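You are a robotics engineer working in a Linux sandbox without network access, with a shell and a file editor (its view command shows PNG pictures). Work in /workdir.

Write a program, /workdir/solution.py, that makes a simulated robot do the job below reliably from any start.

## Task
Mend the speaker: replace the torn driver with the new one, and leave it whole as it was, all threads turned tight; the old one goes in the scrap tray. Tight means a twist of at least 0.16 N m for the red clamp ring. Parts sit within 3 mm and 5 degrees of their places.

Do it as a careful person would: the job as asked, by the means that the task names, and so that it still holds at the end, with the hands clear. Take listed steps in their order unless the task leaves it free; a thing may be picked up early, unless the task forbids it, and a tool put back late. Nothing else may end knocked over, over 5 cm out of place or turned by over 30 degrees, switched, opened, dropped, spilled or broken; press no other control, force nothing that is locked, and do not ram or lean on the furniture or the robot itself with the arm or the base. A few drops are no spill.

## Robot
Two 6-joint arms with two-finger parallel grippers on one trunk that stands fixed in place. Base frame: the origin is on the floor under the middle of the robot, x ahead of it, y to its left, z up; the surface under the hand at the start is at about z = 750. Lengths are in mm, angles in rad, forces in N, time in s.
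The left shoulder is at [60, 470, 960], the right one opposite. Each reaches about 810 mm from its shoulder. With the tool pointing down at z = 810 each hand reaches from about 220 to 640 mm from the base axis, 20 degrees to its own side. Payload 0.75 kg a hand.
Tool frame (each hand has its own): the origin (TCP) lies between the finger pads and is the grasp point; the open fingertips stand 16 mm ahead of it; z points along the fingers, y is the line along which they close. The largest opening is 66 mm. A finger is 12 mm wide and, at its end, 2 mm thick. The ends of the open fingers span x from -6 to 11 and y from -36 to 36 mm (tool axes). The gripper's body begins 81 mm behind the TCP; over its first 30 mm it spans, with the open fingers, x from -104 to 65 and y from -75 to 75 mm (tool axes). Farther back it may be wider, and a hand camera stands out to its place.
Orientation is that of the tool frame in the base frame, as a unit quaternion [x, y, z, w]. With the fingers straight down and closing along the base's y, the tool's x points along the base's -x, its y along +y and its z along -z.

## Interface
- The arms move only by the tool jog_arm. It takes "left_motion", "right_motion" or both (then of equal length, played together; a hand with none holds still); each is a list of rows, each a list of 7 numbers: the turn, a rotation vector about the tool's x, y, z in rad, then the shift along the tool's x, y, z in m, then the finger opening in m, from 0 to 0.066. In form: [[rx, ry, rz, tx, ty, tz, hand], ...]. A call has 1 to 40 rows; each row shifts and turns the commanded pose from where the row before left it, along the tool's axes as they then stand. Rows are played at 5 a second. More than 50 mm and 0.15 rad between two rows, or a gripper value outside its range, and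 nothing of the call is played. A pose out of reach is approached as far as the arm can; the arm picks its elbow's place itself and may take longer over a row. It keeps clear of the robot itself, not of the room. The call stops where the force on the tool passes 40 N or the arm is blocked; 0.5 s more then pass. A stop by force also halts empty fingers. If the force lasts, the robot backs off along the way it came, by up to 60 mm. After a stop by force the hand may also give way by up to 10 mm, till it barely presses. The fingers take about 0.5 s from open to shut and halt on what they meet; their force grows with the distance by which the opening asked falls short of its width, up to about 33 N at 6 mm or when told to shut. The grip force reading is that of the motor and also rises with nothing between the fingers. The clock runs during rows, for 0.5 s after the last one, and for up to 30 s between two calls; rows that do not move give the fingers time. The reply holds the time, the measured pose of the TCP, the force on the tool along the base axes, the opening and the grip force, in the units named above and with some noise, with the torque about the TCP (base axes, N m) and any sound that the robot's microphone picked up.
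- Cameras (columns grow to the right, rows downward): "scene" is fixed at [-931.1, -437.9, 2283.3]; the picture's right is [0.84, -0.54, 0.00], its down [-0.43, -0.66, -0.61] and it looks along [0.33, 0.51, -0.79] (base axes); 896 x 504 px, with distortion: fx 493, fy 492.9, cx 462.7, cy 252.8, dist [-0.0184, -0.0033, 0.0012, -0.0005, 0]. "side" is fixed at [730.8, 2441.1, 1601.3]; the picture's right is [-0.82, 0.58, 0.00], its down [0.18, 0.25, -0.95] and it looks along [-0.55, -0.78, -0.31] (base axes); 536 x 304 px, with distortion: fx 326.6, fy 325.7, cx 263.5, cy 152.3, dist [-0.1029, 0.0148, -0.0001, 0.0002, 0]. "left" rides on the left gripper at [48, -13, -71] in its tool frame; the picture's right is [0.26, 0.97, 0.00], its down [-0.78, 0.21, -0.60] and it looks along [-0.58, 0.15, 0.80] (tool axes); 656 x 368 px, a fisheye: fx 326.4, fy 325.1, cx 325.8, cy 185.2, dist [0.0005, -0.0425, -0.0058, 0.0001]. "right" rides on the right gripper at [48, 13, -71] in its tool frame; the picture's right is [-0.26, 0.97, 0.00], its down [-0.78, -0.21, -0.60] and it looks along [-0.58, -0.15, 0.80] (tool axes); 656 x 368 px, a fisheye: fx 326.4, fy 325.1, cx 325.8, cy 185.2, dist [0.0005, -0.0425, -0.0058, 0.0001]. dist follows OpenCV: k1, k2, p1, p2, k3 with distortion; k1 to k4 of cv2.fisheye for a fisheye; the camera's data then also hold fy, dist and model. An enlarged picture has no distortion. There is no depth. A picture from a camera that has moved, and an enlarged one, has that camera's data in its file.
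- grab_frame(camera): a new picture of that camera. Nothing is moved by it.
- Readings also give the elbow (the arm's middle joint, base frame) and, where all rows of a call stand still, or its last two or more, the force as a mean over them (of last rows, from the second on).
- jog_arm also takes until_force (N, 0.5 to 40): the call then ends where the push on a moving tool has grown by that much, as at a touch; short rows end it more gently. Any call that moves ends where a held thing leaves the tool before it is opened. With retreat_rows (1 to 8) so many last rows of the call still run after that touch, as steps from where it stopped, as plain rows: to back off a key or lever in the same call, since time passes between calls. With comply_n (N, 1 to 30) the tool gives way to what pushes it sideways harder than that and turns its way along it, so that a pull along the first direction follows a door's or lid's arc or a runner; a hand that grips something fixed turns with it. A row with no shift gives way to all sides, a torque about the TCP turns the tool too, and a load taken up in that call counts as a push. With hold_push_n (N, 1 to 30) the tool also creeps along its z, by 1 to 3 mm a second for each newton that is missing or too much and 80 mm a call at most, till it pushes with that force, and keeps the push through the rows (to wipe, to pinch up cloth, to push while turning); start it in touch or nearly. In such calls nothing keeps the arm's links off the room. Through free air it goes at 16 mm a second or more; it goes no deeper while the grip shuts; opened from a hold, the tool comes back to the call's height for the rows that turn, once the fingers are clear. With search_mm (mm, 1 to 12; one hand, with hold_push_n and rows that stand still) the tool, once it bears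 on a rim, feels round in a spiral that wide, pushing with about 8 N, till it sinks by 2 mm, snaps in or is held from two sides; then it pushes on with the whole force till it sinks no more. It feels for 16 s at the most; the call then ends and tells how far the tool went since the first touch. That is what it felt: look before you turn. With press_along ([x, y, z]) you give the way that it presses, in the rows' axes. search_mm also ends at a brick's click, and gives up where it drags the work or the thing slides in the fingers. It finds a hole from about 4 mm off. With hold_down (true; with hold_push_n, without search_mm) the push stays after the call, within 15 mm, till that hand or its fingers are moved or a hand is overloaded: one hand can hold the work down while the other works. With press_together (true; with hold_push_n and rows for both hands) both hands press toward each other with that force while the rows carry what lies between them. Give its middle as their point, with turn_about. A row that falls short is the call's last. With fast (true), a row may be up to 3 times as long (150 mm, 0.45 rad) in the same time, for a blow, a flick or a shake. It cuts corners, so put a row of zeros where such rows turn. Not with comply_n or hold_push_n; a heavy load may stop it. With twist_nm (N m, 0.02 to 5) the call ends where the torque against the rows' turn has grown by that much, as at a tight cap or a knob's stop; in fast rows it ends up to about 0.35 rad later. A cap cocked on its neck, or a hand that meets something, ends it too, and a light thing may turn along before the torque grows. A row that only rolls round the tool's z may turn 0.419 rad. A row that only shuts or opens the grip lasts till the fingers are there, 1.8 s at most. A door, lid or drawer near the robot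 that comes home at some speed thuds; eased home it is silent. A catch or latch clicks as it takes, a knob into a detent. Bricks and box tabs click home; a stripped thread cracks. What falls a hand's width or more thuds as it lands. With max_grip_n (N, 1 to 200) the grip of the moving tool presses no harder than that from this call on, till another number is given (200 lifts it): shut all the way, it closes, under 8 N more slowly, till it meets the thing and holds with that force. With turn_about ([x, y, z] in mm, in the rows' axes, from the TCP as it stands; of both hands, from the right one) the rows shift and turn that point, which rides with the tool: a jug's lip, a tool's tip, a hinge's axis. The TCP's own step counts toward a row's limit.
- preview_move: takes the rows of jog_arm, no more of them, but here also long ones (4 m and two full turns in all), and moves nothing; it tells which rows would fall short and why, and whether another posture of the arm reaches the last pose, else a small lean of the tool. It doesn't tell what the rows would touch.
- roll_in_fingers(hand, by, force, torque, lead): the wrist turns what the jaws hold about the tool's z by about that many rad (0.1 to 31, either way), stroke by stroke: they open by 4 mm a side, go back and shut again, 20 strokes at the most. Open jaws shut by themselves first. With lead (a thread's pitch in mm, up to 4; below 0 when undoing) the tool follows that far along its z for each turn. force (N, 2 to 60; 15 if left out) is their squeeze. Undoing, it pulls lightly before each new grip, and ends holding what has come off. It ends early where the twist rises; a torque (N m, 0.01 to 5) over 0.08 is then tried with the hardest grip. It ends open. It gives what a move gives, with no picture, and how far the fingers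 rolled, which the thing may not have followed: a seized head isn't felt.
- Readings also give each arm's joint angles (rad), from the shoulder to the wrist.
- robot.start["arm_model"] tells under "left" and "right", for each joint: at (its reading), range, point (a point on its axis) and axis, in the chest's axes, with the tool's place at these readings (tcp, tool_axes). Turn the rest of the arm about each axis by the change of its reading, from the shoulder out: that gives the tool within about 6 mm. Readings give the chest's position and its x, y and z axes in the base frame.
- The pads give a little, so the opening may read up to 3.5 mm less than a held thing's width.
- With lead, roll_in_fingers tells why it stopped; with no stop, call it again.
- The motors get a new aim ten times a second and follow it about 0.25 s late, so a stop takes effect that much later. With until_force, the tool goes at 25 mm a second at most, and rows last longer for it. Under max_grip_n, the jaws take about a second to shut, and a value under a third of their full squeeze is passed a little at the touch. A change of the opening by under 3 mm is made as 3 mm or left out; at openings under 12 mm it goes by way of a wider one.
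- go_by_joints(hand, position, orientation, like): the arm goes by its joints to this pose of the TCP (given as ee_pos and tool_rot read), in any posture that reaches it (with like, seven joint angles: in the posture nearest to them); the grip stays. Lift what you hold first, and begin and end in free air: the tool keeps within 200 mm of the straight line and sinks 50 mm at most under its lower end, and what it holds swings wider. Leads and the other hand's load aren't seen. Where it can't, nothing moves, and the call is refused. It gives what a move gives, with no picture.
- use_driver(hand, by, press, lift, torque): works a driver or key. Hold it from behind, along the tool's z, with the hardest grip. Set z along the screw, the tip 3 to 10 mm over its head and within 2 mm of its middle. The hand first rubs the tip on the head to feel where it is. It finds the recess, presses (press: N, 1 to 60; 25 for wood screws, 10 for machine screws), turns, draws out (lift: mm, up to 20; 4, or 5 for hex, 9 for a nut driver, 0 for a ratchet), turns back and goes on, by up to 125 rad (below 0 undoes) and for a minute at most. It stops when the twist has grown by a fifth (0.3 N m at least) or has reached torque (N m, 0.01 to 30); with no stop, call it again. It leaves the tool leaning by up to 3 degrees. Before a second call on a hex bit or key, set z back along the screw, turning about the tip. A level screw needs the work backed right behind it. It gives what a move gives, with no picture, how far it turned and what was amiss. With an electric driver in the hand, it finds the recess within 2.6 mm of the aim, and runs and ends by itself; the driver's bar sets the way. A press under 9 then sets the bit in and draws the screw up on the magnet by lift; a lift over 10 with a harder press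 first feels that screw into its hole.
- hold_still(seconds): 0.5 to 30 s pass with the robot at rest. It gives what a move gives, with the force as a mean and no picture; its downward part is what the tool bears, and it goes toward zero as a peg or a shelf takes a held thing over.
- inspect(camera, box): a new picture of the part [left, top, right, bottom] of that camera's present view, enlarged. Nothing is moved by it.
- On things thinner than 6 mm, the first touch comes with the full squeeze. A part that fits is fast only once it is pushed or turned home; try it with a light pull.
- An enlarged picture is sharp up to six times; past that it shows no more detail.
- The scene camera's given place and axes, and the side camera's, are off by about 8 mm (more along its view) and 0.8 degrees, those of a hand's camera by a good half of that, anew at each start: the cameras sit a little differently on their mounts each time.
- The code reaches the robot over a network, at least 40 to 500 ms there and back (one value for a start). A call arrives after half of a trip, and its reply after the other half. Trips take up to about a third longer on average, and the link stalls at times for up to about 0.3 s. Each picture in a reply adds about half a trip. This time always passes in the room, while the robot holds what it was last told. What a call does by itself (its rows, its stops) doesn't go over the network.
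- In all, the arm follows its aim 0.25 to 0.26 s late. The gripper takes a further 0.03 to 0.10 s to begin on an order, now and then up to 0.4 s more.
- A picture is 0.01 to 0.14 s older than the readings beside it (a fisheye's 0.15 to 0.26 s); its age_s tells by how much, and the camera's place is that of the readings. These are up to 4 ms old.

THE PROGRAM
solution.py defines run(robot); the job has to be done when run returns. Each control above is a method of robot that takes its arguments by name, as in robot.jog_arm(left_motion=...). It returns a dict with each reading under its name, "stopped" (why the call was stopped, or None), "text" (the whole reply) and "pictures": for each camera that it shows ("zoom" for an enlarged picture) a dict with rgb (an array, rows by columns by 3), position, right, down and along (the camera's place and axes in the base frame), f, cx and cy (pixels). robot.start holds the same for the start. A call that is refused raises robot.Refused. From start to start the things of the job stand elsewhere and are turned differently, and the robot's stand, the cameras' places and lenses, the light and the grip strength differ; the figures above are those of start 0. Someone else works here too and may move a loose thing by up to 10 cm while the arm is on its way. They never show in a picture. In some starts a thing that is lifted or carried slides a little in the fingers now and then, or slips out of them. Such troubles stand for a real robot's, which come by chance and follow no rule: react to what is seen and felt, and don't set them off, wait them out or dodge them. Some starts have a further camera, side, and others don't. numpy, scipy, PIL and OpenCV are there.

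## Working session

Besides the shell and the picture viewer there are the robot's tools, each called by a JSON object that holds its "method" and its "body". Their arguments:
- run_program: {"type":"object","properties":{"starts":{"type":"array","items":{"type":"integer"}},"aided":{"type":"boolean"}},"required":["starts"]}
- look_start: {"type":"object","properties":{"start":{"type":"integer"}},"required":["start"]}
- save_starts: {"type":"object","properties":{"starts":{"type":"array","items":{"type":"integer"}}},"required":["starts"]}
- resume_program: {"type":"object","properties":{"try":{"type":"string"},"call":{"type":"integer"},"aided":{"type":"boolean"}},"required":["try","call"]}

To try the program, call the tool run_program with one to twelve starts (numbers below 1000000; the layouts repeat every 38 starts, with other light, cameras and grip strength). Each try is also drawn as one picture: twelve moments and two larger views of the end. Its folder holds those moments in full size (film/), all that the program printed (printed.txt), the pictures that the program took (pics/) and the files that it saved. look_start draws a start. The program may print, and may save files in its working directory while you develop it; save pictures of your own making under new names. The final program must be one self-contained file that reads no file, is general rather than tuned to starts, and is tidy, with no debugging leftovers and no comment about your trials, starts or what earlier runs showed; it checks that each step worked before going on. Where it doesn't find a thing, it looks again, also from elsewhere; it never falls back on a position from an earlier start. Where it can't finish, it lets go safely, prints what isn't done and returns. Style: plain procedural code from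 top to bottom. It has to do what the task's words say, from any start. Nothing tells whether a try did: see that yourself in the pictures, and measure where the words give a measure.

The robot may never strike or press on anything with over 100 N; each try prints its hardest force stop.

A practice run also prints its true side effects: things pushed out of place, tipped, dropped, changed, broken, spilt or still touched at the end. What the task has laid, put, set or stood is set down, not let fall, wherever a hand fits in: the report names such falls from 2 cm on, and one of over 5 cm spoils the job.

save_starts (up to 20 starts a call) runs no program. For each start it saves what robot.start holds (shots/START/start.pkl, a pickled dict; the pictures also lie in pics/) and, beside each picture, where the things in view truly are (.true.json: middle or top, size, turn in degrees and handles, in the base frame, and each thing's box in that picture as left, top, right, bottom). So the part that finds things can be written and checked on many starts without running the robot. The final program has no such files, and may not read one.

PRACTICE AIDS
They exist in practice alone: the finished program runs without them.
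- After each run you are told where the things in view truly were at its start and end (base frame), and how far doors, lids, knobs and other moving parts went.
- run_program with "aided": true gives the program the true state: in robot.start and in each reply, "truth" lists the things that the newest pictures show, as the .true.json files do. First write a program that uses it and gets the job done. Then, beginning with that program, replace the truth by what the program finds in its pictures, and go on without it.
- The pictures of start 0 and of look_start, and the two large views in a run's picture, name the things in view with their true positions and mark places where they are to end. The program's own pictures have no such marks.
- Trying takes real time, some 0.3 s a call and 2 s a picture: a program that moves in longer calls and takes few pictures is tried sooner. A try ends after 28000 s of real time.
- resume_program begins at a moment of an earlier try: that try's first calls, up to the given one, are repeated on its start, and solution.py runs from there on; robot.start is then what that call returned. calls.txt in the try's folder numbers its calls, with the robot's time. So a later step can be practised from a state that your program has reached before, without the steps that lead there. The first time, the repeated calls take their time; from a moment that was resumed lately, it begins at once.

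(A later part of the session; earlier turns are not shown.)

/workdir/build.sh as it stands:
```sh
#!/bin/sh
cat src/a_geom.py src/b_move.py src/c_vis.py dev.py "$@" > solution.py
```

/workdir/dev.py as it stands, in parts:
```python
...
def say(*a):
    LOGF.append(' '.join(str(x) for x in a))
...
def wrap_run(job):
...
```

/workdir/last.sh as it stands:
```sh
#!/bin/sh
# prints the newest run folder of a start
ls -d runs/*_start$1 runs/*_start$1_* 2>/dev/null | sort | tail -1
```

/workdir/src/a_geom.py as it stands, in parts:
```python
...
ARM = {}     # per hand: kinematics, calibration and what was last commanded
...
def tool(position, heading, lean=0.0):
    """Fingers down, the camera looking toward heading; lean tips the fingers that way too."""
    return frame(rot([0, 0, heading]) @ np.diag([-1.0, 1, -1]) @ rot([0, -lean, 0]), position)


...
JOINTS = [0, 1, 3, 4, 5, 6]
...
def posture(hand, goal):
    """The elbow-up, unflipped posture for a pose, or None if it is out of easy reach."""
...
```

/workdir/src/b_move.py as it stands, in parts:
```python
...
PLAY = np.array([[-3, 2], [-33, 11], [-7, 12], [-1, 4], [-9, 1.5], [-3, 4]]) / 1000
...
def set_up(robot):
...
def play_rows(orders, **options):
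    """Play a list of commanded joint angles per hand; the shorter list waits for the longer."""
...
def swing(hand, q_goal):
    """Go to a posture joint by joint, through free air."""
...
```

```bash
cd /workdir; cat $(./last.sh 0)/log.txt
```

```text
0 0:-0.3 1:-0.3 2:0.2 3:0.4 4:0.7 5:0.9 6:2.6 7:2.7 8:2.9 7:3.1 6:3.2 5:3.4 4:3.4 3:3.4 2:3.3 1:3.3 0:1.4 -1:1.3 -2:1.3 -3:-0.3 -4:-0.3 -5:-2.0 -6:-3.5 -7:-5.2 -8:-5.4 -7:-6.0 -6:-6.0 -5:-6.0 -4:-5.9 -3:-5.9 -2:-5.8 -1:-4.9 0:-4.7
   ptp [9.44 1.93 3.47 2.39 3.93 5.  ]
1 0:8.6 2:8.7 4:8.8 6:9.0 8:9.0 10:8.5 12:8.6 14:8.4 16:8.9 18:9.6 20:8.9 22:12.8 24:13.4 26:13.7 28:14.3 30:15.5 28:15.7 26:15.5 24:15.6 22:16.5 20:16.4 18:16.5 16:17.0 14:17.0 12:16.9 10:17.0 8:17.3 6:16.8 4:16.1 2:16.1 0:16.2 -2:16.5 -4:15.8 -6:15.8 -8:16.0 -10:15.5 -12:14.7 -14:14.2 -16:13.9 -18:13.7 -20:13.5 -22:12.4 -24:12.1 -26:11.0 -28:7.6 -30:5.3 -28:4.9 -26:4.6 -24:4.1 -22:3.8 -20:3.7 -18:3.1 -16:2.9 -14:1.8 -12:2.0 -10:2.0 -8:1.9 -6:1.7 -4:1.7 -2:2.2 0:2.0
   ptp [ 5.51 15.64  9.03  5.08 13.99  3.  ]
2 0:-4.3 1.5:-4.2 3:-4.0 4.5:-3.2 6:-2.9 7.5:-0.9 9:3.6 10.5:7.5 12:7.6 13.5:7.9 15:8.7 16.5:9.6 18:10.8 16.5:11.1 15:11.6 13.5:11.1 12:11.1 10.5:10.8 9:9.7 7.5:9.3 6:4.2 4.5:4.0 3:2.9 1.5:2.3 0:-0.4 -1.5:-0.7 -3:-0.9 -4.5:-2.1 -6:-2.6 -7.5:-3.9 -9:-8.3 -10.5:-11.3 -12:-11.7 -13.5:-12.0 -15:-11.8 -16.5:-12.8 -18:-19.5 -16.5:-19.8 -15:-20.0 -13.5:-20.0 -12:-19.8 -10.5:-18.4 -9:-13.1 -7.5:-12.8 -6:-12.4 -4.5:-12.0 -3:-11.7 -1.5:-11.4 0:-10.3
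   ptp [ 1.75  2.02 31.64  4.86 11.14  3.  ]
3 0:0.7 1:0.7 2:0.8 3:3.0 4:3.1 5:3.1 6:2.5 7:2.5 8:2.6 7:2.6 6:2.5 5:2.5 4:2.5 3:2.6 2:2.5 1:2.6 0:2.6 -1:2.7 -2:2.7 -3:-1.4 -4:-1.5 -5:-1.4 -6:-1.5 -7:-1.5 -8:-1.5 -7:-1.5 -6:-1.5 -5:-1.5 -4:-1.6 -3:-1.7 -2:-2.5 -1:-2.5 0:-2.5
   ptp [1.89 0.98 8.5  5.61 5.5  1.  ]
4 0:-1.8 1:4.0 2:4.0 3:3.8 4:3.9 5:3.9 6:3.8 7:3.8 8:3.9 9:5.5 10:5.5 11:10.6 12:10.5 11:10.5 10:10.5 9:10.6 8:10.6 7:10.4 6:10.9 5:10.0 4:10.7 3:10.6 2:9.2 1:9.1 0:8.8 -1:8.5 -2:8.7 -3:-1.7 -4:-3.4 -5:-3.3 -6:-3.3 -7:-3.3 -8:-3.3 -9:-3.5 -10:-3.1 -11:-5.0 -12:-5.3 -11:-4.9 -10:-5.0 -9:-5.2 -8:-5.2 -7:-5.6 -6:-6.8 -5:-7.7 -4:-6.4 -3:-6.4 -2:-6.2 -1:-6.8 0:-5.5
   ptp [ 1.6   1.89  4.41  5.3  18.54  1.  ]
5 0:-0.5 1:-0.5 2:-0.5 3:-0.5 4:-0.5 5:-0.5 6:-0.5 7:1.5 8:1.5 7:1.5 6:1.5 5:1.5 4:1.5 3:1.5 2:1.5 1:1.5 0:1.5 -1:1.5 -2:1.5 -3:-5.5 -4:-5.5 -5:-5.5 -6:-5.5 -7:-5.5 -8:-5.5 -7:-5.5 -6:-5.5 -5:-5.5 -4:-5.5 -3:-5.5 -2:-5.5 -1:-5.5 0:-5.5
   ptp [1.47 1.31 4.55 3.62 8.16 7.  ]
[401.5, 127.8, 882.5] [0.785, 0.52, 0.0, 1.419, 0.002, 1.187, -0.021] [2.5, -1.7, 1.2] [0.11, 0.09, 0.0]
[401.5, 127.8, 882.5] [0.785, 0.52, 0.0, 1.421, 0.002, 1.187, -0.021] [1.8, -1.6, -0.6] [0.1, 0.07, 0.02]
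[401.4, 127.8, 882.4] [0.785, 0.52, 0.0, 1.421, 0.002, 1.187, -0.021] [1.0, -1.6, 0.7] [0.11, 0.07, 0.02]
[401.4, 127.9, 882.4] [0.785, 0.52, 0.0, 1.421, 0.002, 1.187, -0.021] [1.4, -0.9, -0.5] [0.12, 0.06, -0.01]
[401.4, 127.9, 882.4] [0.785, 0.52, 0.0, 1.421, 0.002, 1.187, -0.021] [1.0, 0.0, 0.9] [0.11, 0.04, 0.0]
[401.4, 127.9, 882.4] [0.785, 0.52, 0.0, 1.421, 0.002, 1.187, -0.021] [1.1, -0.7, 0.1] [0.12, 0.05, 0.0]
[401.4, 127.9, 882.4] [0.785, 0.52, 0.0, 1.421, 0.002, 1.187, -0.021] [0.7, -1.2, -0.2] [0.11, 0.06, 0.02]
[401.4, 127.9, 882.4] [0.785, 0.52, 0.0, 1.421, 0.002, 1.187, -0.021] [0.6, -0.6, -0.4] [0.1, 0.05, 0.0]
```

```bash
cd /workdir; cat > x2.py <<'EOF'
def job(robot):
    set_up(robot); h='left'
    T = tool((400,130,880), -0.8); swing(h, posture(h, T)); a=ARM[h]
    base=a['q']+PLAY.mean(1); play_rows({h:[base]*3})
    for j,amp,st in ((5,12,1),(4,14,1),(2,18,1.5),(0,8,1)):
        seq=np.r_[np.arange(0,amp,st),np.arange(amp,-amp,-st),np.arange(-amp,0.1,st)]
        q0=a['q'].copy(); out=[]; oth=[]
        for s in seq:
            o=base.copy(); o[j]+=s/1000; o2=o.copy(); o2[1]+=0.008; r=play_rows({h:[o2,o]})
            raw=np.array(r['left_joint angles'])[JOINTS]
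            out.append('%g:%.0f'%(s,(raw[j]-base[j])*1000)); oth.append(raw-q0)
        say(j,' '.join(out)); say('   ptp',np.ptp(oth,axis=0)*1000)
    for k in range(12):
        o2=base.copy(); o2[1]+=0.008; r=play_rows({h:[o2,base]}); say(r['left_ee_pos'],r['left_joint angles'],r['left_force'],r['left_torque'])
run = wrap_run(job)
EOF
./build.sh x2.py
```

```text
(no output)
```

{"method": "run_program", "body": {"starts": [0], "aided": true}}

```text
start 0: the program ran to its end; ended at 203 s after 202 calls; force stops 0; side effects: none; picture: runs/010_start0/film.png
truly, at the start (base frame, mm): black speaker housing middle [356.0, 71.0, 777.0], turned -88.0 degrees; new driver middle [371.0, -64.0, 769.0], turned -63.0 degrees; grey speaker grille middle [356.0, 71.0, 800.0], turned -88.0 degrees; scrap top [418.0, -215.0, 761.0], turned -90.0 degrees; teal kit board middle [448.0, -5.0, 758.0], turned -90.0 degrees; scrap tray middle [418.0, -215.0, 768.0], turned -90.0 degrees
truly, at the end (base frame, mm): black speaker housing middle [356.0, 71.0, 777.0], turned -88.0 degrees; new driver middle [371.0, -64.0, 769.0], turned -63.0 degrees; grey speaker grille middle [356.0, 71.0, 800.0], turned -88.0 degrees; scrap top [418.0, -215.0, 761.0], turned -90.0 degrees; teal kit board middle [448.0, -5.0, 758.0], turned -90.0 degrees; scrap tray middle [418.0, -215.0, 768.0], turned -90.0 degrees; leaflet middle [738.0, -5.0, 883.0], turned -90.0 degrees; yellow cloth middle [704.0, 422.0, 772.0], its own corners [[594.0, 391.0, 751.0], [717.0, 386.0, 751.0], [748.0, 503.0, 751.0], [675.0, 368.0, 772.0]], 18% lying open
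```

```bash
cd /workdir; cat $(./last.sh 0)/log.txt
```

```text
5 0:-1 1:-1 2:-1 3:-1 4:-1 5:-1 6:-1 7:2 8:2 9:2 10:2 11:2 12:4 11:4 10:4 9:4 8:4 7:4 6:4 5:4 4:4 3:4 2:4 1:4 0:4 -1:-5 -2:-5 -3:-3 -4:-3 -5:-3 -6:-5 -7:-5 -8:-5 -9:-5 -10:-12 -11:-12 -12:-12 -11:-12 -10:-12 -9:-12 -8:-12 -7:-12 -6:-12 -5:-3 -4:-3 -3:-3 -2:-3 -1:-3 0:-3
   ptp [ 0.  2.  9.  5. 10. 16.]
4 0:7 1:7 2:9 3:9 4:13 5:11 6:11 7:9 8:9 9:14 10:20 11:13 12:18 13:21 14:21 13:21 12:20 11:14 10:16 9:16 8:16 7:16 6:16 5:13 4:14 3:14 2:7 1:7 0:4 -1:4 -2:4 -3:7 -4:7 -5:-1 -6:2 -7:4 -8:-7 -9:-5 -10:-3 -11:-5 -12:-5 -13:-10 -14:-10 -13:-8 -12:-1 -11:-1 -10:-3 -9:-5 -8:-3 -7:-1 -6:-0 -5:-0 -4:-0 -3:4 -2:2 -1:9 0:9
   ptp [ 1.  0.  4.  5. 31.  7.]
2 0:-11 1.5:-11 3:-11 4.5:-11 6:-9 7.5:-9 9:-9 10.5:-6 12:-4 13.5:-2 15:1 16.5:5 18:5 16.5:5 15:6 13.5:6 12:6 10.5:5 9:5 7.5:5 6:3 4.5:-1 3:-2 1.5:-4 0:-8 -1.5:-8 -3:-9 -4.5:-11 -6:-16 -7.5:-18 -9:-18 -10.5:-20 -12:-20 -13.5:-20 -15:-22 -16.5:-23 -18:-25 -16.5:-25 -15:-25 -13.5:-25 -12:-25 -10.5:-25 -9:-25 -7.5:-25 -6:-20 -4.5:-20 -3:-20 -1.5:-16 0:-15
   ptp [ 1.  0. 31.  5. 12.  5.]
0 0:-0 1:-0 2:-0 3:-0 4:1 5:3 6:3 7:3 8:5 7:5 6:5 5:5 4:5 3:5 2:5 1:3 0:3 -1:1 -2:-0 -3:-0 -4:-2 -5:-2 -6:-4 -7:-4 -8:-6 -7:-6 -6:-6 -5:-6 -4:-6 -3:-6 -2:-4 -1:-4 0:-2
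   ptp [11.  2.  5.  4.  7.  7.]
[405.1, 126.1, 885.0] [0.782, 0.524, 0.0, 1.407, 0.005, 1.189, -0.017] [-2.6, 3.0, -1.9] [-0.15, -0.26, -0.04]
[405.0, 126.1, 885.0] [0.782, 0.524, 0.0, 1.407, 0.005, 1.189, -0.017] [-3.5, 2.4, -2.0] [-0.17, -0.26, -0.03]
[405.1, 125.9, 885.0] [0.782, 0.524, 0.0, 1.407, 0.005, 1.189, -0.017] [-2.8, 3.0, -1.6] [-0.14, -0.17, -0.02]
[405.4, 125.8, 885.3] [0.782, 0.524, 0.0, 1.407, 0.005, 1.187, -0.017] [-2.3, 2.5, -2.0] [-0.12, -0.19, -0.06]
[405.4, 125.7, 885.3] [0.782, 0.524, 0.0, 1.407, 0.005, 1.187, -0.017] [-3.1, 2.5, -1.4] [-0.14, -0.18, -0.02]
[405.3, 125.7, 885.3] [0.782, 0.524, 0.0, 1.405, 0.005, 1.187, -0.017] [-5.2, 5.1, -1.8] [-0.19, -0.24, -0.02]
[405.3, 125.6, 885.4] [0.782, 0.524, 0.0, 1.405, 0.005, 1.187, -0.017] [-3.2, 3.0, -1.3] [-0.11, -0.17, -0.05]
[405.4, 125.5, 885.3] [0.782, 0.524, 0.0, 1.405, 0.005, 1.187, -0.017] [-2.6, 3.6, -0.5] [-0.17, -0.19, -0.01]
[405.4, 125.5, 885.4] [0.782, 0.524, 0.0, 1.405, 0.005, 1.187, -0.017] [-0.7, 2.1, -0.5] [-0.14, -0.19, -0.06]
[405.3, 125.5, 885.3] [0.782, 0.524, 0.0, 1.405, 0.005, 1.187, -0.017] [-3.0, 5.0, -0.8] [-0.16, -0.2, -0.03]
[405.3, 125.4, 885.3] [0.782, 0.524, 0.0, 1.405, 0.005, 1.187, -0.017] [-4.0, 4.1, -1.4] [-0.16, -0.22, -0.06]
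[404.9, 125.7, 885.4] [0.782, 0.524, 0.0, 1.405, 0.005, 1.19, -0.016] [-3.7, 4.1, -1.5] [-0.18, -0.16, -0.03]
```

```bash
cd /workdir && cat src/a_geom.py && cat src/b_move.py
```

```text
"""Mend the speaker: grille off, clamp ring off, driver swapped, ring tight, grille on.

Lengths are in mm, angles in rad; poses are 4 x 4 matrices in the base frame.
"""
import cv2
import numpy as np
from scipy.spatial import ConvexHull
from scipy.spatial.transform import Rotation

HANDS = ("left", "right")
SIDE = {"left": 1, "right": -1}
OTHER = {"left": "right", "right": "left"}
MAT = 757.0
UP = np.array([0.0, 0.0, 1.0])

ROBOT = {}   # the robot and its newest readings
ARM = {}     # per hand: kinematics, calibration and what was last commanded
PLACE = {}   # per thing: where it stands
SIGHTS = []  # every sighting that the calibration rests on


# ---------------------------------------------------------------- geometry

def rot(v):
    return cv2.Rodrigues(np.asarray(v, float))[0]


def rotvec(R):
    return Rotation.from_matrix(R[:3, :3]).as_rotvec()


def frame(R=np.eye(3), t=(0, 0, 0)):
    T = np.eye(4)
    T[:3, :3], T[:3, 3] = R, t
    return T


def shift(x, y, z):
    return frame(t=(x, y, z))


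def upright(x, y, z, yaw=0.0):
    return frame(rot([0, 0, yaw]), (x, y, z))


def inv(T):
    return frame(T[:3, :3].T, -T[:3, :3].T @ T[:3, 3])


def put(T, points):
    return np.asarray(points, float) @ T[:3, :3].T + T[:3, 3]


def nudge(x):
    return frame(rot(x[3:6]), x[:3])


def gap_between(A, B):
    """The shift and turn that lead from pose A to pose B, in A's axes."""
    D = inv(A) @ B
    return np.r_[D[:3, 3], rotvec(D)]


def yaw_of(T):
    return np.arctan2(T[1, 0], T[0, 0])


def tilt_of(T):
    return np.arccos(np.clip(T[2, 2], -1, 1))


def wrap(angle):
    return (angle + np.pi) % (2 * np.pi) - np.pi


def tool(position, heading, lean=0.0):
    """Fingers down, the camera looking toward heading; lean tips the fingers that way too."""
    return frame(rot([0, 0, heading]) @ np.diag([-1.0, 1, -1]) @ rot([0, -lean, 0]), position)


def between(A, B, s):
    R = A[:3, :3] @ rot(s * rotvec(A[:3, :3].T @ B[:3, :3]))
    return frame(R, (1 - s) * A[:3, 3] + s * B[:3, 3])


# ---------------------------------------------------------------- kinematics

JOINTS = [0, 1, 3, 4, 5, 6]
MOUNT = {"left": frame(rot([-0.544, -0.4183, 1.2641]), (48, -12.8, -70.7)),
         "right": frame(rot([-0.4484, -0.5822, 1.759]), (48, 12.8, -70.7))}


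def square_up(R):
    U, _, Vt = np.linalg.svd(np.asarray(R, float))
    return U @ Vt


def forward(hand, q):
    """The tool's pose and its Jacobian at these joint angles."""
    arm = ARM[hand]
    R, t = np.eye(3), np.zeros(3)
    points, axes = np.zeros((6, 3)), np.zeros((6, 3))
    for j in range(6):
        points[j], axes[j] = R @ arm["point"][j] + t, R @ arm["axis"][j]
        R = R @ rot(arm["axis"][j] * (q[j] - arm["at"][j]))
        t = points[j] - R @ arm["point"][j]
    T = frame(R, t) @ arm["tool"]
    return T, np.vstack([np.cross(axes, T[:3, 3] - points).T, axes.T])


def true_tool(hand, q, fault=None):
    """Where the tool really is at these motor angles, given the joints' offsets and sag."""
    fault = ARM[hand]["fault"] if fault is None else fault
    return forward(hand, q + fault[:6] + fault[6:12] * forward(hand, q)[1][2] / 500)


def true_camera(hand, q, fault=None):
    fault = ARM[hand]["fault"] if fault is None else fault
    return true_tool(hand, q, fault)[0] @ ARM[hand]["mount"] @ nudge(fault[12:])


def solve(hand, goal, q, model=true_tool):
    """The motor angles near q that bring the tool to goal, and by how much they miss it."""
    q, scale = np.array(q, float), np.array([1, 1, 1, 200, 200, 200])
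    low, high = ARM[hand]["range"].T
    for _ in range(40):
        T, J = model(hand, q)
        miss = scale * np.r_[goal[:3, 3] - T[:3, 3], rotvec(goal[:3, :3] @ T[:3, :3].T)]
        if np.linalg.norm(miss) < 0.01:
            break
        J = J * scale[:, None]
        step = np.linalg.solve(J.T @ J + 4 * np.eye(6), J.T @ miss)
        q = np.clip(q + step * min(1, 0.4 / np.abs(step).max()), low + 0.03, high - 0.03)
    return q, np.linalg.norm(miss)


def posture(hand, goal):
    """The elbow-up, unflipped posture for a pose, or None if it is out of easy reach."""
    wrist = put(goal, [0, 0, -200]) - ARM[hand]["point"][1]
    if not 230 < np.linalg.norm(wrist) < 594:
        return None
    radial = np.arctan2(wrist[1], wrist[0])
    twist = wrap(np.arctan2(-goal[0, 1], goal[1, 1]) - radial)
    seed = [radial * ARM[hand]["axis"][0][2], 0.55, 1.2, 0, 1.3, SIDE[hand] * np.clip(twist, -2.9, 2.9)]
    q, miss = solve(hand, goal, seed)
    return q if miss < 0.1 and 0.25 < q[4] < 2.1 and abs(q[3]) < 1.6 and abs(q[5]) < 2.9 else None


# ---------------------------------------------------------------- moving

# How far a joint's command has to lead before it slides: [backward, forward].
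PLAY = np.array([[-3, 2], [-33, 11], [-7, 12], [-1, 4], [-9, 1.5], [-3, 4]]) / 1000


def read(reply):
    """Note a reply's readings."""
    ROBOT["reply"] = reply
    for hand in HANDS:
        arm = ARM[hand]
        q = np.array(reply[hand + "_joint angles"])[JOINTS]
        T, J = forward(hand, q)
        miss = np.array(reply[hand + "_ee_pos"]) - T[:3, 3]
        arm["q"] = q + J[:3].T @ np.linalg.solve(J[:3] @ J[:3].T + 150.0 ** 2 * np.eye(3), miss)
        arm["width"] = reply[hand + "_finger_gap"]
    return reply


def set_up(robot):
    start = robot.start
    for store in (ROBOT, ARM, PLACE, SIGHTS):
        store.clear()
    ROBOT["robot"] = robot
    chest = np.array([0, 0, start["chest position"][2]])
    for hand in HANDS:
        model = start["arm_model"][hand]
        axis = np.array(model["axis"])[JOINTS]
        ARM[hand] = {"at": np.array(model["at"])[JOINTS], "range": np.array(model["range"])[JOINTS],
                     "point": np.array(model["point"])[JOINTS] + chest,
                     "axis": axis / np.linalg.norm(axis, axis=1)[:, None],
                     "tool": frame(square_up(model["tool_axes"]).T, model["tcp"] + chest),
                     "fault": np.zeros(18), "mount": MOUNT[hand], "play": PLAY.copy(),
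                     "opening": 66.0}
    read(start)
    for arm in ARM.values():
        arm["order"] = arm["q"].copy()


def where(hand):
    return true_tool(hand, ARM[hand]["q"])[0]


def play_rows(orders, **options):
    """Play a list of commanded joint angles per hand; the shorter list waits for the longer."""
    count = max(len(path) for path in orders.values())
    for first in range(0, count, 40):
        motions = {}
        for hand, path in orders.items():
            rows, before = [], forward(hand, ARM[hand]["order"])[0]
            for k in range(first, min(count, first + 40)):
                ARM[hand]["order"] = path[min(k, len(path) - 1)]
                after = forward(hand, ARM[hand]["order"])[0]
                step = gap_between(before, after)
                rows.append([*step[3:].tolist(), *(step[:3] / 1000).tolist(), ARM[hand]["opening"] / 1000])
                before = after
            motions[hand + "_motion"] = rows
        reply = read(ROBOT["robot"].jog_arm(**motions, **options))
        if reply["stopped"]:
            break
    return reply


def led(hand, path):
    """Commands that make the joints follow a path in spite of their friction, and each joint's last way."""
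    arm = ARM[hand]
    low, high = arm["play"].T
    lead = np.clip(arm["order"] - path[0], low, high)
    orders, way, rest = [], np.zeros(6), path[0]
    for q in path[1:]:
        moving = np.abs(q - rest) > 0.0003
        way = np.where(moving, np.sign(q - rest), way)
        rest = np.where(moving, q, rest)
        lead = np.where(way > 0, high, np.where(way < 0, low, lead))
        if not orders:
            orders.append(path[0] + lead)
        orders.append(rest + lead)
    return orders, way


def learn_play(hand, way, before):
    """Adapt the friction leads to what the last free move showed."""
    arm = ARM[hand]
    for j in np.flatnonzero(way):
        end = int(way[j] > 0)
        change = arm["order"][j] - arm["q"][j] - arm["play"][j, end]
        if abs(arm["q"][j] - before[j]) > 0.001 or change * way[j] > 0:
            change = np.clip(change, -0.012, 0.012) * (1 if j < 3 else 0.6)
            arm["play"][j, end] += change
            if (arm["play"][j, 1] - arm["play"][j, 0]) < 0.5 * np.ptp(PLAY[j]):
                arm["play"][j, 1 - end] += change


def line(hand, goals, step, turn=0.1):
    """Motor angles along straight lines through these poses."""
    path, T = [ARM[hand]["q"]], where(hand)
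    for goal in goals:
        gap = gap_between(T, goal)
        count = max(1, int(np.ceil(max(np.linalg.norm(gap[:3]) / step, np.linalg.norm(gap[3:]) / turn))))
        for k in range(1, count + 1):
            path.append(solve(hand, between(T, goal, k / count), path[-1])[0])
        T = goal
    return path


def move(hand, *goals, step=20.0, free=True):
    before = ARM[hand]["q"]
    orders, way = led(hand, line(hand, goals, step))
    reply = play_rows({hand: orders + orders[-1:]})
    if free and not reply["stopped"]:
        learn_play(hand, way, before)
    return reply


def miss_of(hand, goal):
    gap = gap_between(goal, where(hand))
    return max(np.linalg.norm(gap[:3]), 80 * np.linalg.norm(gap[3:]))


def settle(hand, goal, within=0.4, tries=6):
    for _ in range(tries):
        if miss_of(hand, goal) < within:
            break
        move(hand, goal, step=5.0)
    return miss_of(hand, goal)


def swing(hand, q_goal):
    """Go to a posture joint by joint, through free air."""
    q = ARM[hand]["q"]
    count = 2
    while True:
        path = [q + (q_goal - q) * s for s in np.linspace(0, 1, count)]
        poses = [forward(hand, p)[0] for p in path]
        steps = np.array([gap_between(a, b) for a, b in zip(poses, poses[1:])])
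        excess = max(np.linalg.norm(steps[:, :3], axis=1).max() / 25, np.linalg.norm(steps[:, 3:], axis=1).max() / 0.12)
        if excess <= 1:
            break
        count = int(count * excess) + 1
    orders, way = led(hand, path)
    reply = play_rows({hand: orders + orders[-1:]})
    if not reply["stopped"]:
        learn_play(hand, way, q)
    return reply


def grip(hand, opening, **options):
    ARM[hand]["opening"] = float(opening)
    play_rows({hand: [ARM[hand]["order"]]}, **options)
    return ARM[hand]["width"]
```

```bash
cd /workdir && cat src/c_vis.py && cat dev.py x_common.py build.sh last.sh && ls runs
```

```text
# ---------------------------------------------------------------- pictures

def pixels(picture, X):
    """Pixels of points given in the camera's axes."""
    X = np.atleast_2d(X)
    if picture.get("model") == "fisheye":
        r = np.hypot(X[:, 0], X[:, 1]) + 1e-9
        angle = np.arctan2(r, X[:, 2])
        scale = angle * np.polyval([*picture["dist"][::-1], 1], angle ** 2) / r
    else:
        scale = 1 / np.maximum(X[:, 2], 1e-3)
    return np.c_[picture["cx"] + picture["f"] * X[:, 0] * scale,
                 picture["cy"] + picture.get("fy", picture["f"]) * X[:, 1] * scale]


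def sample(image, uv):
    uv = uv.astype(np.float32)
    return cv2.remap(image, uv[..., 0], uv[..., 1], cv2.INTER_LINEAR, borderMode=cv2.BORDER_REPLICATE)


def finger_corners(width, side):
    corners = np.array([[9.1, 0, 16], [-0.95, 0, 16], [9.1, 1.5, 16.25], [-0.95, 1.5, 16.25],
                        [13.65, 2.8, -14], [-11.2, 2.8, -14], [15.05, 15.05, -14], [-9.2, 15.05, -14]])
    return (corners + [0, width / 2, 0]) * [1, side, 1]


def cover(picture, points):
    """Mark what lies behind the hull of these points (camera's axes) as hidden."""
    s = np.linspace(0, 1, 6)[:, None, None, None]
    X = (points[:, None] * s + points[None] * (1 - s)).reshape(-1, 3)
    uv = np.clip(pixels(picture, X[X[:, 2] > 8]), -3000, 3000).astype(np.int32)
    if len(uv) > 2:
        hull = cv2.convexHull(uv)
        cv2.fillConvexPoly(picture["hidden"], hull, 1)
        cv2.polylines(picture["hidden"], [hull], True, 1, 5)


def develop(picture, hand, fingers=True):
    arm = ARM[hand]
    picture = dict(picture, hand=hand, q=arm["q"].copy())
    picture["soft"] = cv2.GaussianBlur(picture["rgb"].astype(np.float32), (0, 0), 0.8)
    picture["hidden"] = np.zeros(picture["rgb"].shape[:2], np.uint8)
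    for side in (1, -1) if fingers else ():
        corners = finger_corners(arm["width"], side)
        corners[4:] += 1.3 * (corners[4:] - corners[:4])
        cover(picture, put(inv(arm["mount"]), corners))
    return picture


def eye(picture):
    return true_camera(picture["hand"], picture["q"])


def photo(hand, fingers=True):
    return develop(ROBOT["robot"].grab_frame(camera=hand)["pictures"][hand], hand, fingers)


def close_up(hand, points, fingers=True):
    """An enlarged picture round these points of the base frame."""
    lens = ROBOT["robot"].start["pictures"][hand]
    height, width = lens["rgb"].shape[:2]
    uv = pixels(lens, put(inv(true_camera(hand, ARM[hand]["q"])), points))
    low = np.clip(uv.min(0) - 8, 0, [width - 60, height - 60])
    high = np.clip(uv.max(0) + 8, low + 59, [width - 1, height - 1])
    reply = ROBOT["robot"].inspect(camera=hand, box=[int(v) for v in (*low, *high)])
    return develop(reply["pictures"]["zoom"], hand, fingers)


# ---------------------------------------------------------------- fitting outlines
# An outline is a table of edge samples: point, tangent, outward direction, and the
# mix of red, green and blue that grows from inside to outside.

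def straight(a, b, outward, colour, step=2.0, trim=1.5):
    a, b = np.array(a, float), np.array(b, float)
    length = np.linalg.norm(b - a)
    trim = min(trim, length / 3)
    s = np.linspace(trim, length - trim, max(2, int(length / step)))[:, None] / length
    return np.hstack([a + (b - a) * s, np.tile([*(b - a) / length, *outward, *colour], (len(s), 1))])


def circle(radius, z, colour, x=0.0, count=72):
    angle = np.arange(count) * 2 * np.pi / count
    out = np.c_[np.cos(angle), np.sin(angle), 0 * angle]
    return np.hstack([out * radius + [x, 0, z], np.cross(UP, out), out, np.tile(colour, (count, 1))])


def rectangle(a, b, z, colour):
    return np.vstack([straight([-a, s * b, z], [a, s * b, z], [0, s, 0], colour) for s in (1, -1)]
                     + [straight([s * a, -b, z], [s * a, b, z], [s, 0, 0], colour) for s in (1, -1)])


def silhouette(corners, viewer, colour, step=2.0, trim=1.5, open_end=()):
    rays = corners - viewer
    ahead = (rays / np.linalg.norm(rays, axis=1)[:, None]).mean(0)
    across = np.linalg.svd(ahead[None])[2][1:]
    ring = ConvexHull(rays @ across.T / (rays @ ahead)[:, None]).vertices
    parts = []
    for i, j in zip(ring, np.roll(ring, -1)):
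        if i not in open_end or j not in open_end:
            normal = np.cross(rays[i], rays[j])
            normal *= -np.sign(normal @ ahead) / np.linalg.norm(normal)
            parts.append(straight(corners[i], corners[j], normal, colour, step, trim))
    return np.vstack(parts)


def find_edges(picture, T, outline, reach, least):
    """For each sample: the strongest edge across it within reach (mm), its normal, whether found, whether in view."""
    X = put(T, outline[:, :3])
    uv = pixels(picture, X)
    along = pixels(picture, put(T, outline[:, :3] + 0.05 * outline[:, 3:6])) - uv
    along /= np.linalg.norm(along, axis=1)[:, None] + 1e-12
    normal = np.c_[along[:, 1], -along[:, 0]]
    outward = pixels(picture, put(T, outline[:, :3] + 0.05 * outline[:, 6:9])) - uv
    normal *= np.where((outward * normal).sum(1) < 0, -1, 1)[:, None]
    half = int(np.ceil(max(2.5, reach * picture["f"] / np.median(np.linalg.norm(X, axis=1))))) + 2
    steps = np.arange(-half, half + 1)
    spots = uv[:, None] + steps[None, :, None] * normal[:, None]
    colours = sum(sample(picture["soft"], spots + k * along[:, None]) for k in range(-2, 3)) / 5
    slope = np.gradient((colours * outline[:, None, 9:12]).sum(2), axis=1)
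    size = np.array(picture["hidden"].shape[::-1])
    blind = ((spots < 2) | (spots > size - 3)).any(2) | (sample(picture["hidden"], spots) > 0)
    k = np.argmax((np.where(blind, 0, slope) * (1 - 0.5 * (steps / half) ** 2))[:, 1:-1], 1) + 1
    i = np.arange(len(k))
    a, b, c = slope[i, k - 1], slope[i, k], slope[i, k + 1]
    in_view = ~blind[:, half] & (X[:, 2] > 5)
    found = in_view & (b >= least) & (b >= a) & (b >= c) & ~blind[i, k]
    offset = steps[k] + 0.5 * (a - c) / np.minimum(a - 2 * b + c, -1e-6)
    return uv + offset[:, None] * normal, normal, found, in_view


def fit(picture, guess, shape, reaches, doubt, least=2.0, prior=None):
    """Fit a shape (a function of the viewer's place that gives its outline); poses are in the camera's axes."""
    T, prior = guess, guess if prior is None else prior
    hold = np.asarray(doubt, float) ** -2
    for reach in reaches:
        outline = shape(inv(T)[:3, 3])
        edges, normal, found, in_view = find_edges(picture, T, outline, reach, least)
        if found.sum() < 12:
            return {"pose": T, "match": 0.0, "shown": 0.0, "outline": outline}
        points, edges, normal = outline[found, :3], edges[found], normal[found]
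        per_mm = picture["f"] / np.median(np.linalg.norm(put(T, points), axis=1))
        for share in (0.5, 0.35, 0.25, 0.2, 0.15, 0.15):
            r, *moved = [((pixels(picture, put(T @ nudge(d), points)) - edges) * normal).sum(1)
                         for d in np.vstack([np.zeros(6), 1e-4 * np.eye(6)])]
            J = (np.array(moved) - r).T / 1e-4
            width = max(0.5, share * reach * per_mm)
            weight = (1 + (r / width) ** 2) ** -2 / (2 * width) ** 2
            firmness = J.T @ (J * weight[:, None])
            T = T @ nudge(-np.linalg.solve(firmness + np.diag(hold),
                                           J.T @ (weight * r) + hold * gap_between(prior, T)))
    close = np.abs(r) < max(1.0, 0.35 * per_mm)
    return {"pose": T, "match": close.sum() / in_view.sum(), "shown": in_view.mean(),
            "firmness": firmness, "outline": outline}


def find_mount(picture):
    """Find the camera's true place on the hand from the fingers' outlines."""
    hand = picture["hand"]

    def fingers(viewer):
        return np.vstack([silhouette(finger_corners(ARM[hand]["width"], side), viewer, (0.33, 0.33, 0.33),
                                     0.7, 0.7, (4, 5, 6, 7)) for side in (1, -1)])

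    given = inv(MOUNT[hand])
    fits = [fit(picture, given @ shift(x, y, 0), fingers, (6, 4, 2, 1, 0.5), [5] * 3 + [0.006] * 3, prior=given)
            for x in (0, -6, 6) for y in (0, -6, 6)]
    best = max(fits, key=lambda f: f["match"])
    if best["match"] > 0.6:
        ARM[hand]["mount"] = inv(best["pose"])
    return best["match"]


# ---------------------------------------------------------------- calibration
# A hand's fault holds six joint offsets, six sags and what is left of its camera's misplacement.

FAULT_SIZE = np.array([0.02, 0.02, 0.02, 0.06, 0.03, 0.06, 1e-5, 0.01, 0.01, 0.01, 0.01, 1e-5,
                       0.3, 0.3, 0.3, 0.004, 0.004, 0.004])
SIGHT_NOISE = np.array([0.25, 0.25, 0.3, 0.002, 0.002, 0.002])


def stand(name, T):
    """Note that a thing now stands upright at a new place."""
    PLACE[name] = {"spot": np.array([T[0, 3], T[1, 3], yaw_of(T)]), "z": T[2, 3]}


def pose_of(place):
    x, y, yaw = place["spot"]
    return upright(x, y, place["z"], yaw)


def at(name):
    return pose_of(PLACE[name])


def calibrate(picture, name, result):
    """Add a sighting of a standing thing; fit both arms' faults and the things' places to all sightings."""
    spread = np.linalg.inv(result["firmness"] * 4 + np.diag([1e-4] * 3 + [1e-2] * 3)) + np.diag(SIGHT_NOISE ** 2)
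    SIGHTS.append({"hand": picture["hand"], "q": picture["q"], "pose": result["pose"], "place": PLACE[name],
                   "weight": np.linalg.cholesky(np.linalg.inv(spread)).T})
    places = list({id(s["place"]): s["place"] for s in SIGHTS}.values())
    hold = np.r_[FAULT_SIZE, FAULT_SIZE, np.tile([1e3, 1e3, 10], len(places))] ** -2
    for _ in range(6):
        normal, pull = np.diag(hold), np.zeros(len(hold))
        pull[:36] = hold[:36] * np.r_[ARM["left"]["fault"], ARM["right"]["fault"]]
        for sight in SIGHTS:
            r, J = sight_error(sight)
            first = 36 + 3 * [id(p) for p in places].index(id(sight["place"]))
            columns = np.r_[18 * HANDS.index(sight["hand"]) + np.arange(18), first + np.arange(3)]
            trust = 1 if sight is SIGHTS[-1] and len(SIGHTS) < 8 else 1 / (1 + r @ r / 30)
            normal[np.ix_(columns, columns)] += trust * J.T @ J
            pull[columns] += trust * J.T @ r
        step = -np.linalg.solve(normal, pull)
        for k, hand in enumerate(HANDS):
            ARM[hand]["fault"] = ARM[hand]["fault"] + step[18 * k:18 * k + 18]
        for k, place in enumerate(places):
            place["spot"] = place["spot"] + step[36 + 3 * k:39 + 3 * k]
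        if step @ normal @ step < 0.05:
            break


def sight_error(sight):
    """A sighting's weighted error, and how the hand's fault and the thing's place change it."""
    hand, q = sight["hand"], sight["q"]
    T, J = true_tool(hand, q)
    camera, thing = true_camera(hand, q), pose_of(sight["place"])
    R, view = thing[:3, :3], camera[:3, :3]
    joints = np.vstack([J[:3] + np.cross(J[3:].T, thing[:3, 3] - T[:3, 3]).T, J[3:]])
    mount = np.block([[view, np.cross(view.T, thing[:3, 3] - camera[:3, 3]).T], [np.zeros((3, 3)), view]])
    moves = np.hstack([-joints, -joints * J[2] / 500, -mount, np.eye(6)[:, [0, 1, 5]]])
    moves = np.vstack([R.T @ moves[:3], R.T @ moves[3:]])
    return sight["weight"] @ gap_between(camera @ sight["pose"], thing), sight["weight"] @ moves


# ---- development helpers
import pickle, traceback
np.set_printoptions(precision=2, suppress=True, linewidth=200)
LOGF = []
def say(*a):
    LOGF.append(' '.join(str(x) for x in a))
def truth(name):
    return ROBOT.get('truth', {}).get(name)
def spy(robot):
    class R:
        Refused = robot.Refused
        start = robot.start
        def __getattr__(s, n):
            def f(**k):
                r = getattr(robot, n)(**k); ROBOT['calls'] = ROBOT.get('calls', 0) + 1
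                for t in r.get('truth') or []: ROBOT.setdefault('truth', {})[t['name']] = t
                extra = [l for l in r['text'].split('\n') if not l.startswith(('left', 'right', 'chest', 'time', 'taken')) and 'of its own' not in l]
                if extra or r['stopped']: say('   #%d' % ROBOT['calls'], n, r['stopped'], extra)
                return r
            return f
    return R()
def state(tag, h, goal=None):
    r = ROBOT['reply']; T = where(h); a = ARM[h]
    e = '' if goal is None else 'err %s %s' % (T[:3, 3] - goal[:3, 3], np.degrees(rotvec(T[:3, :3] @ goal[:3, :3].T)))
    say('#%d' % ROBOT.get('calls', 0), tag, h[0], T[:3, 3].round(1), e, 'lead', ((a['order'] - a['q']) * 1000).round().astype(int), 'F', r[h + '_force'], 'T', r[h + '_torque'], 'w', r[h + '_finger_gap'], r[h + '_finger_force'])
def tell(*names):
    for n, t in ROBOT.get('truth', {}).items():
        if any(k in n for k in names): say('      ', n, t.get('centre'), t.get('yaw'), 'tilt', t.get('tilt'), t.get('foot_top_z'), t.get('size'))
def draw(p, res, name, sc=1):
    im = cv2.resize(p['rgb'][:, :, ::-1].copy(), None, fx=sc, fy=sc, interpolation=cv2.INTER_CUBIC)
    for u in (pixels(p, put(res['pose'], res['outline'][:, :3])) + 0.5) * sc - 0.5:
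        if abs(u).max() < 5000: cv2.circle(im, (int(u[0] * 16), int(u[1] * 16)), 10, (0, 255, 255), -1, cv2.LINE_AA, 4)
    cv2.imwrite(name, im)
KEEP = []
def keep(tag, p):
    KEEP.append(dict({k: v for k, v in p.items() if k not in ('soft',)}, tag=tag, eye=eye(p), toolpose=where(p['hand']), mount=ARM[p['hand']]['mount'], width=ARM[p['hand']]['width'], truth=dict(ROBOT.get('truth', {})), call=ROBOT.get('calls')))
    return p
def save_state(name):
    pickle.dump((ARM, PLACE, SIGHTS, {k: v for k, v in ROBOT.items() if k not in ('robot', 'reply')}), open(name, 'wb'))
def wrap_run(job):
    def run(robot):
        try:
            job(spy(robot))
        except Exception:
            print(traceback.format_exc()[-700:]); say(traceback.format_exc())
        open('log.txt', 'w').write('\n'.join(LOGF) + '\n'); pickle.dump(KEEP, open('keep.pkl', 'wb'))
    return run

def grille_top(viewer): return rectangle(60, 30, 56, (-1, 0, 0))
def view_pose(target, heading, lean, dist, up=0.2):
    T = tool((0, 0, 0), heading, lean)
    return None
def look_pose(hand, target, heading, lean, dist):
    T = tool((0, 0, 0), heading, lean)
    ray = T[:3, :3] @ np.array([-0.42, 0.11 * SIDE[hand], 0.9])
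    T[:3, 3] = np.array(target) - dist * ray - T[:3, :3] @ MOUNT[hand][:3, 3]
    return T
def see_speaker(h, wide=False):
    p = photo(h); T0 = inv(eye(p)) @ at('speaker')
    fits = [fit(p, T0 @ shift(x, y, 0), grille_top, (14, 8, 4, 2, 1, .7), [20] * 3 + [.1] * 3, 8) for x in ((0, -15, 15) if wide else (0,)) for y in ((0, -15, 15) if wide else (0,))]
    r = max(fits, key=lambda f: f['match']); e = gap_between(at('speaker'), eye(p) @ r['pose'])
    say('see', h, '%.2f %.2f' % (r['match'], r['shown']), 'surprise', e[:3], np.degrees(e[3:]))
    if r['match'] > 0.7: calibrate(p, 'speaker', r)
    return r
def park(h):
    swing(h, posture(h, tool((380, SIDE[h] * 300, 950), -SIDE[h] * 0.5)))
def begin(robot):
    set_up(robot)
    for t in robot.start['truth']: ROBOT.setdefault('truth', {})[t['name']] = t
    for h in HANDS: say('mount', find_mount(develop(robot.start['pictures'][h], h, False)))
    g = truth('grey speaker grille'); stand('speaker', upright(*g['centre'][:2], MAT, np.radians(g['yaw'])))
    for h in HANDS: park(h)
    for h in ('right', 'left'):
        c = put(at('speaker'), [0, 0, 56]); rad = np.arctan2(c[1] - SIDE[h] * 470, c[0] - 60)
        for k, (hd, ln, d) in enumerate(((0, 0.1, 240), (0.9, 0.1, 200), (-0.9, 0.1, 200), (0, 0.3, 190))):
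            for extra in (0, .15, .3, .45, .6):
                T = look_pose(h, c, rad + hd * (1 - extra), ln + extra, d); q = posture(h, T)
                if q is not None: break
            if q is None or T[2, 3] < 850: say('no view', h, k); continue
            swing(h, q); state('view', h, T); see_speaker(h, k == 0)
        say('fault', np.degrees(ARM[h]['fault'][:12]), ARM[h]['fault'][12:15], np.degrees(ARM[h]['fault'][15:]), 'spot', PLACE['speaker']['spot'][:2], np.degrees(PLACE['speaker']['spot'][2]))
        park(h)
#!/bin/sh
cat src/a_geom.py src/b_move.py src/c_vis.py dev.py "$@" > solution.py
#!/bin/sh
# prints the newest run folder of a start
ls -d runs/*_start$1 runs/*_start$1_* 2>/dev/null | sort | tail -1
003_start0
004_start0
005_start0
006_start0
007_start0
007_start1
007_start3
007_start4
008_start0
008_start1
009_start0
010_start0
```

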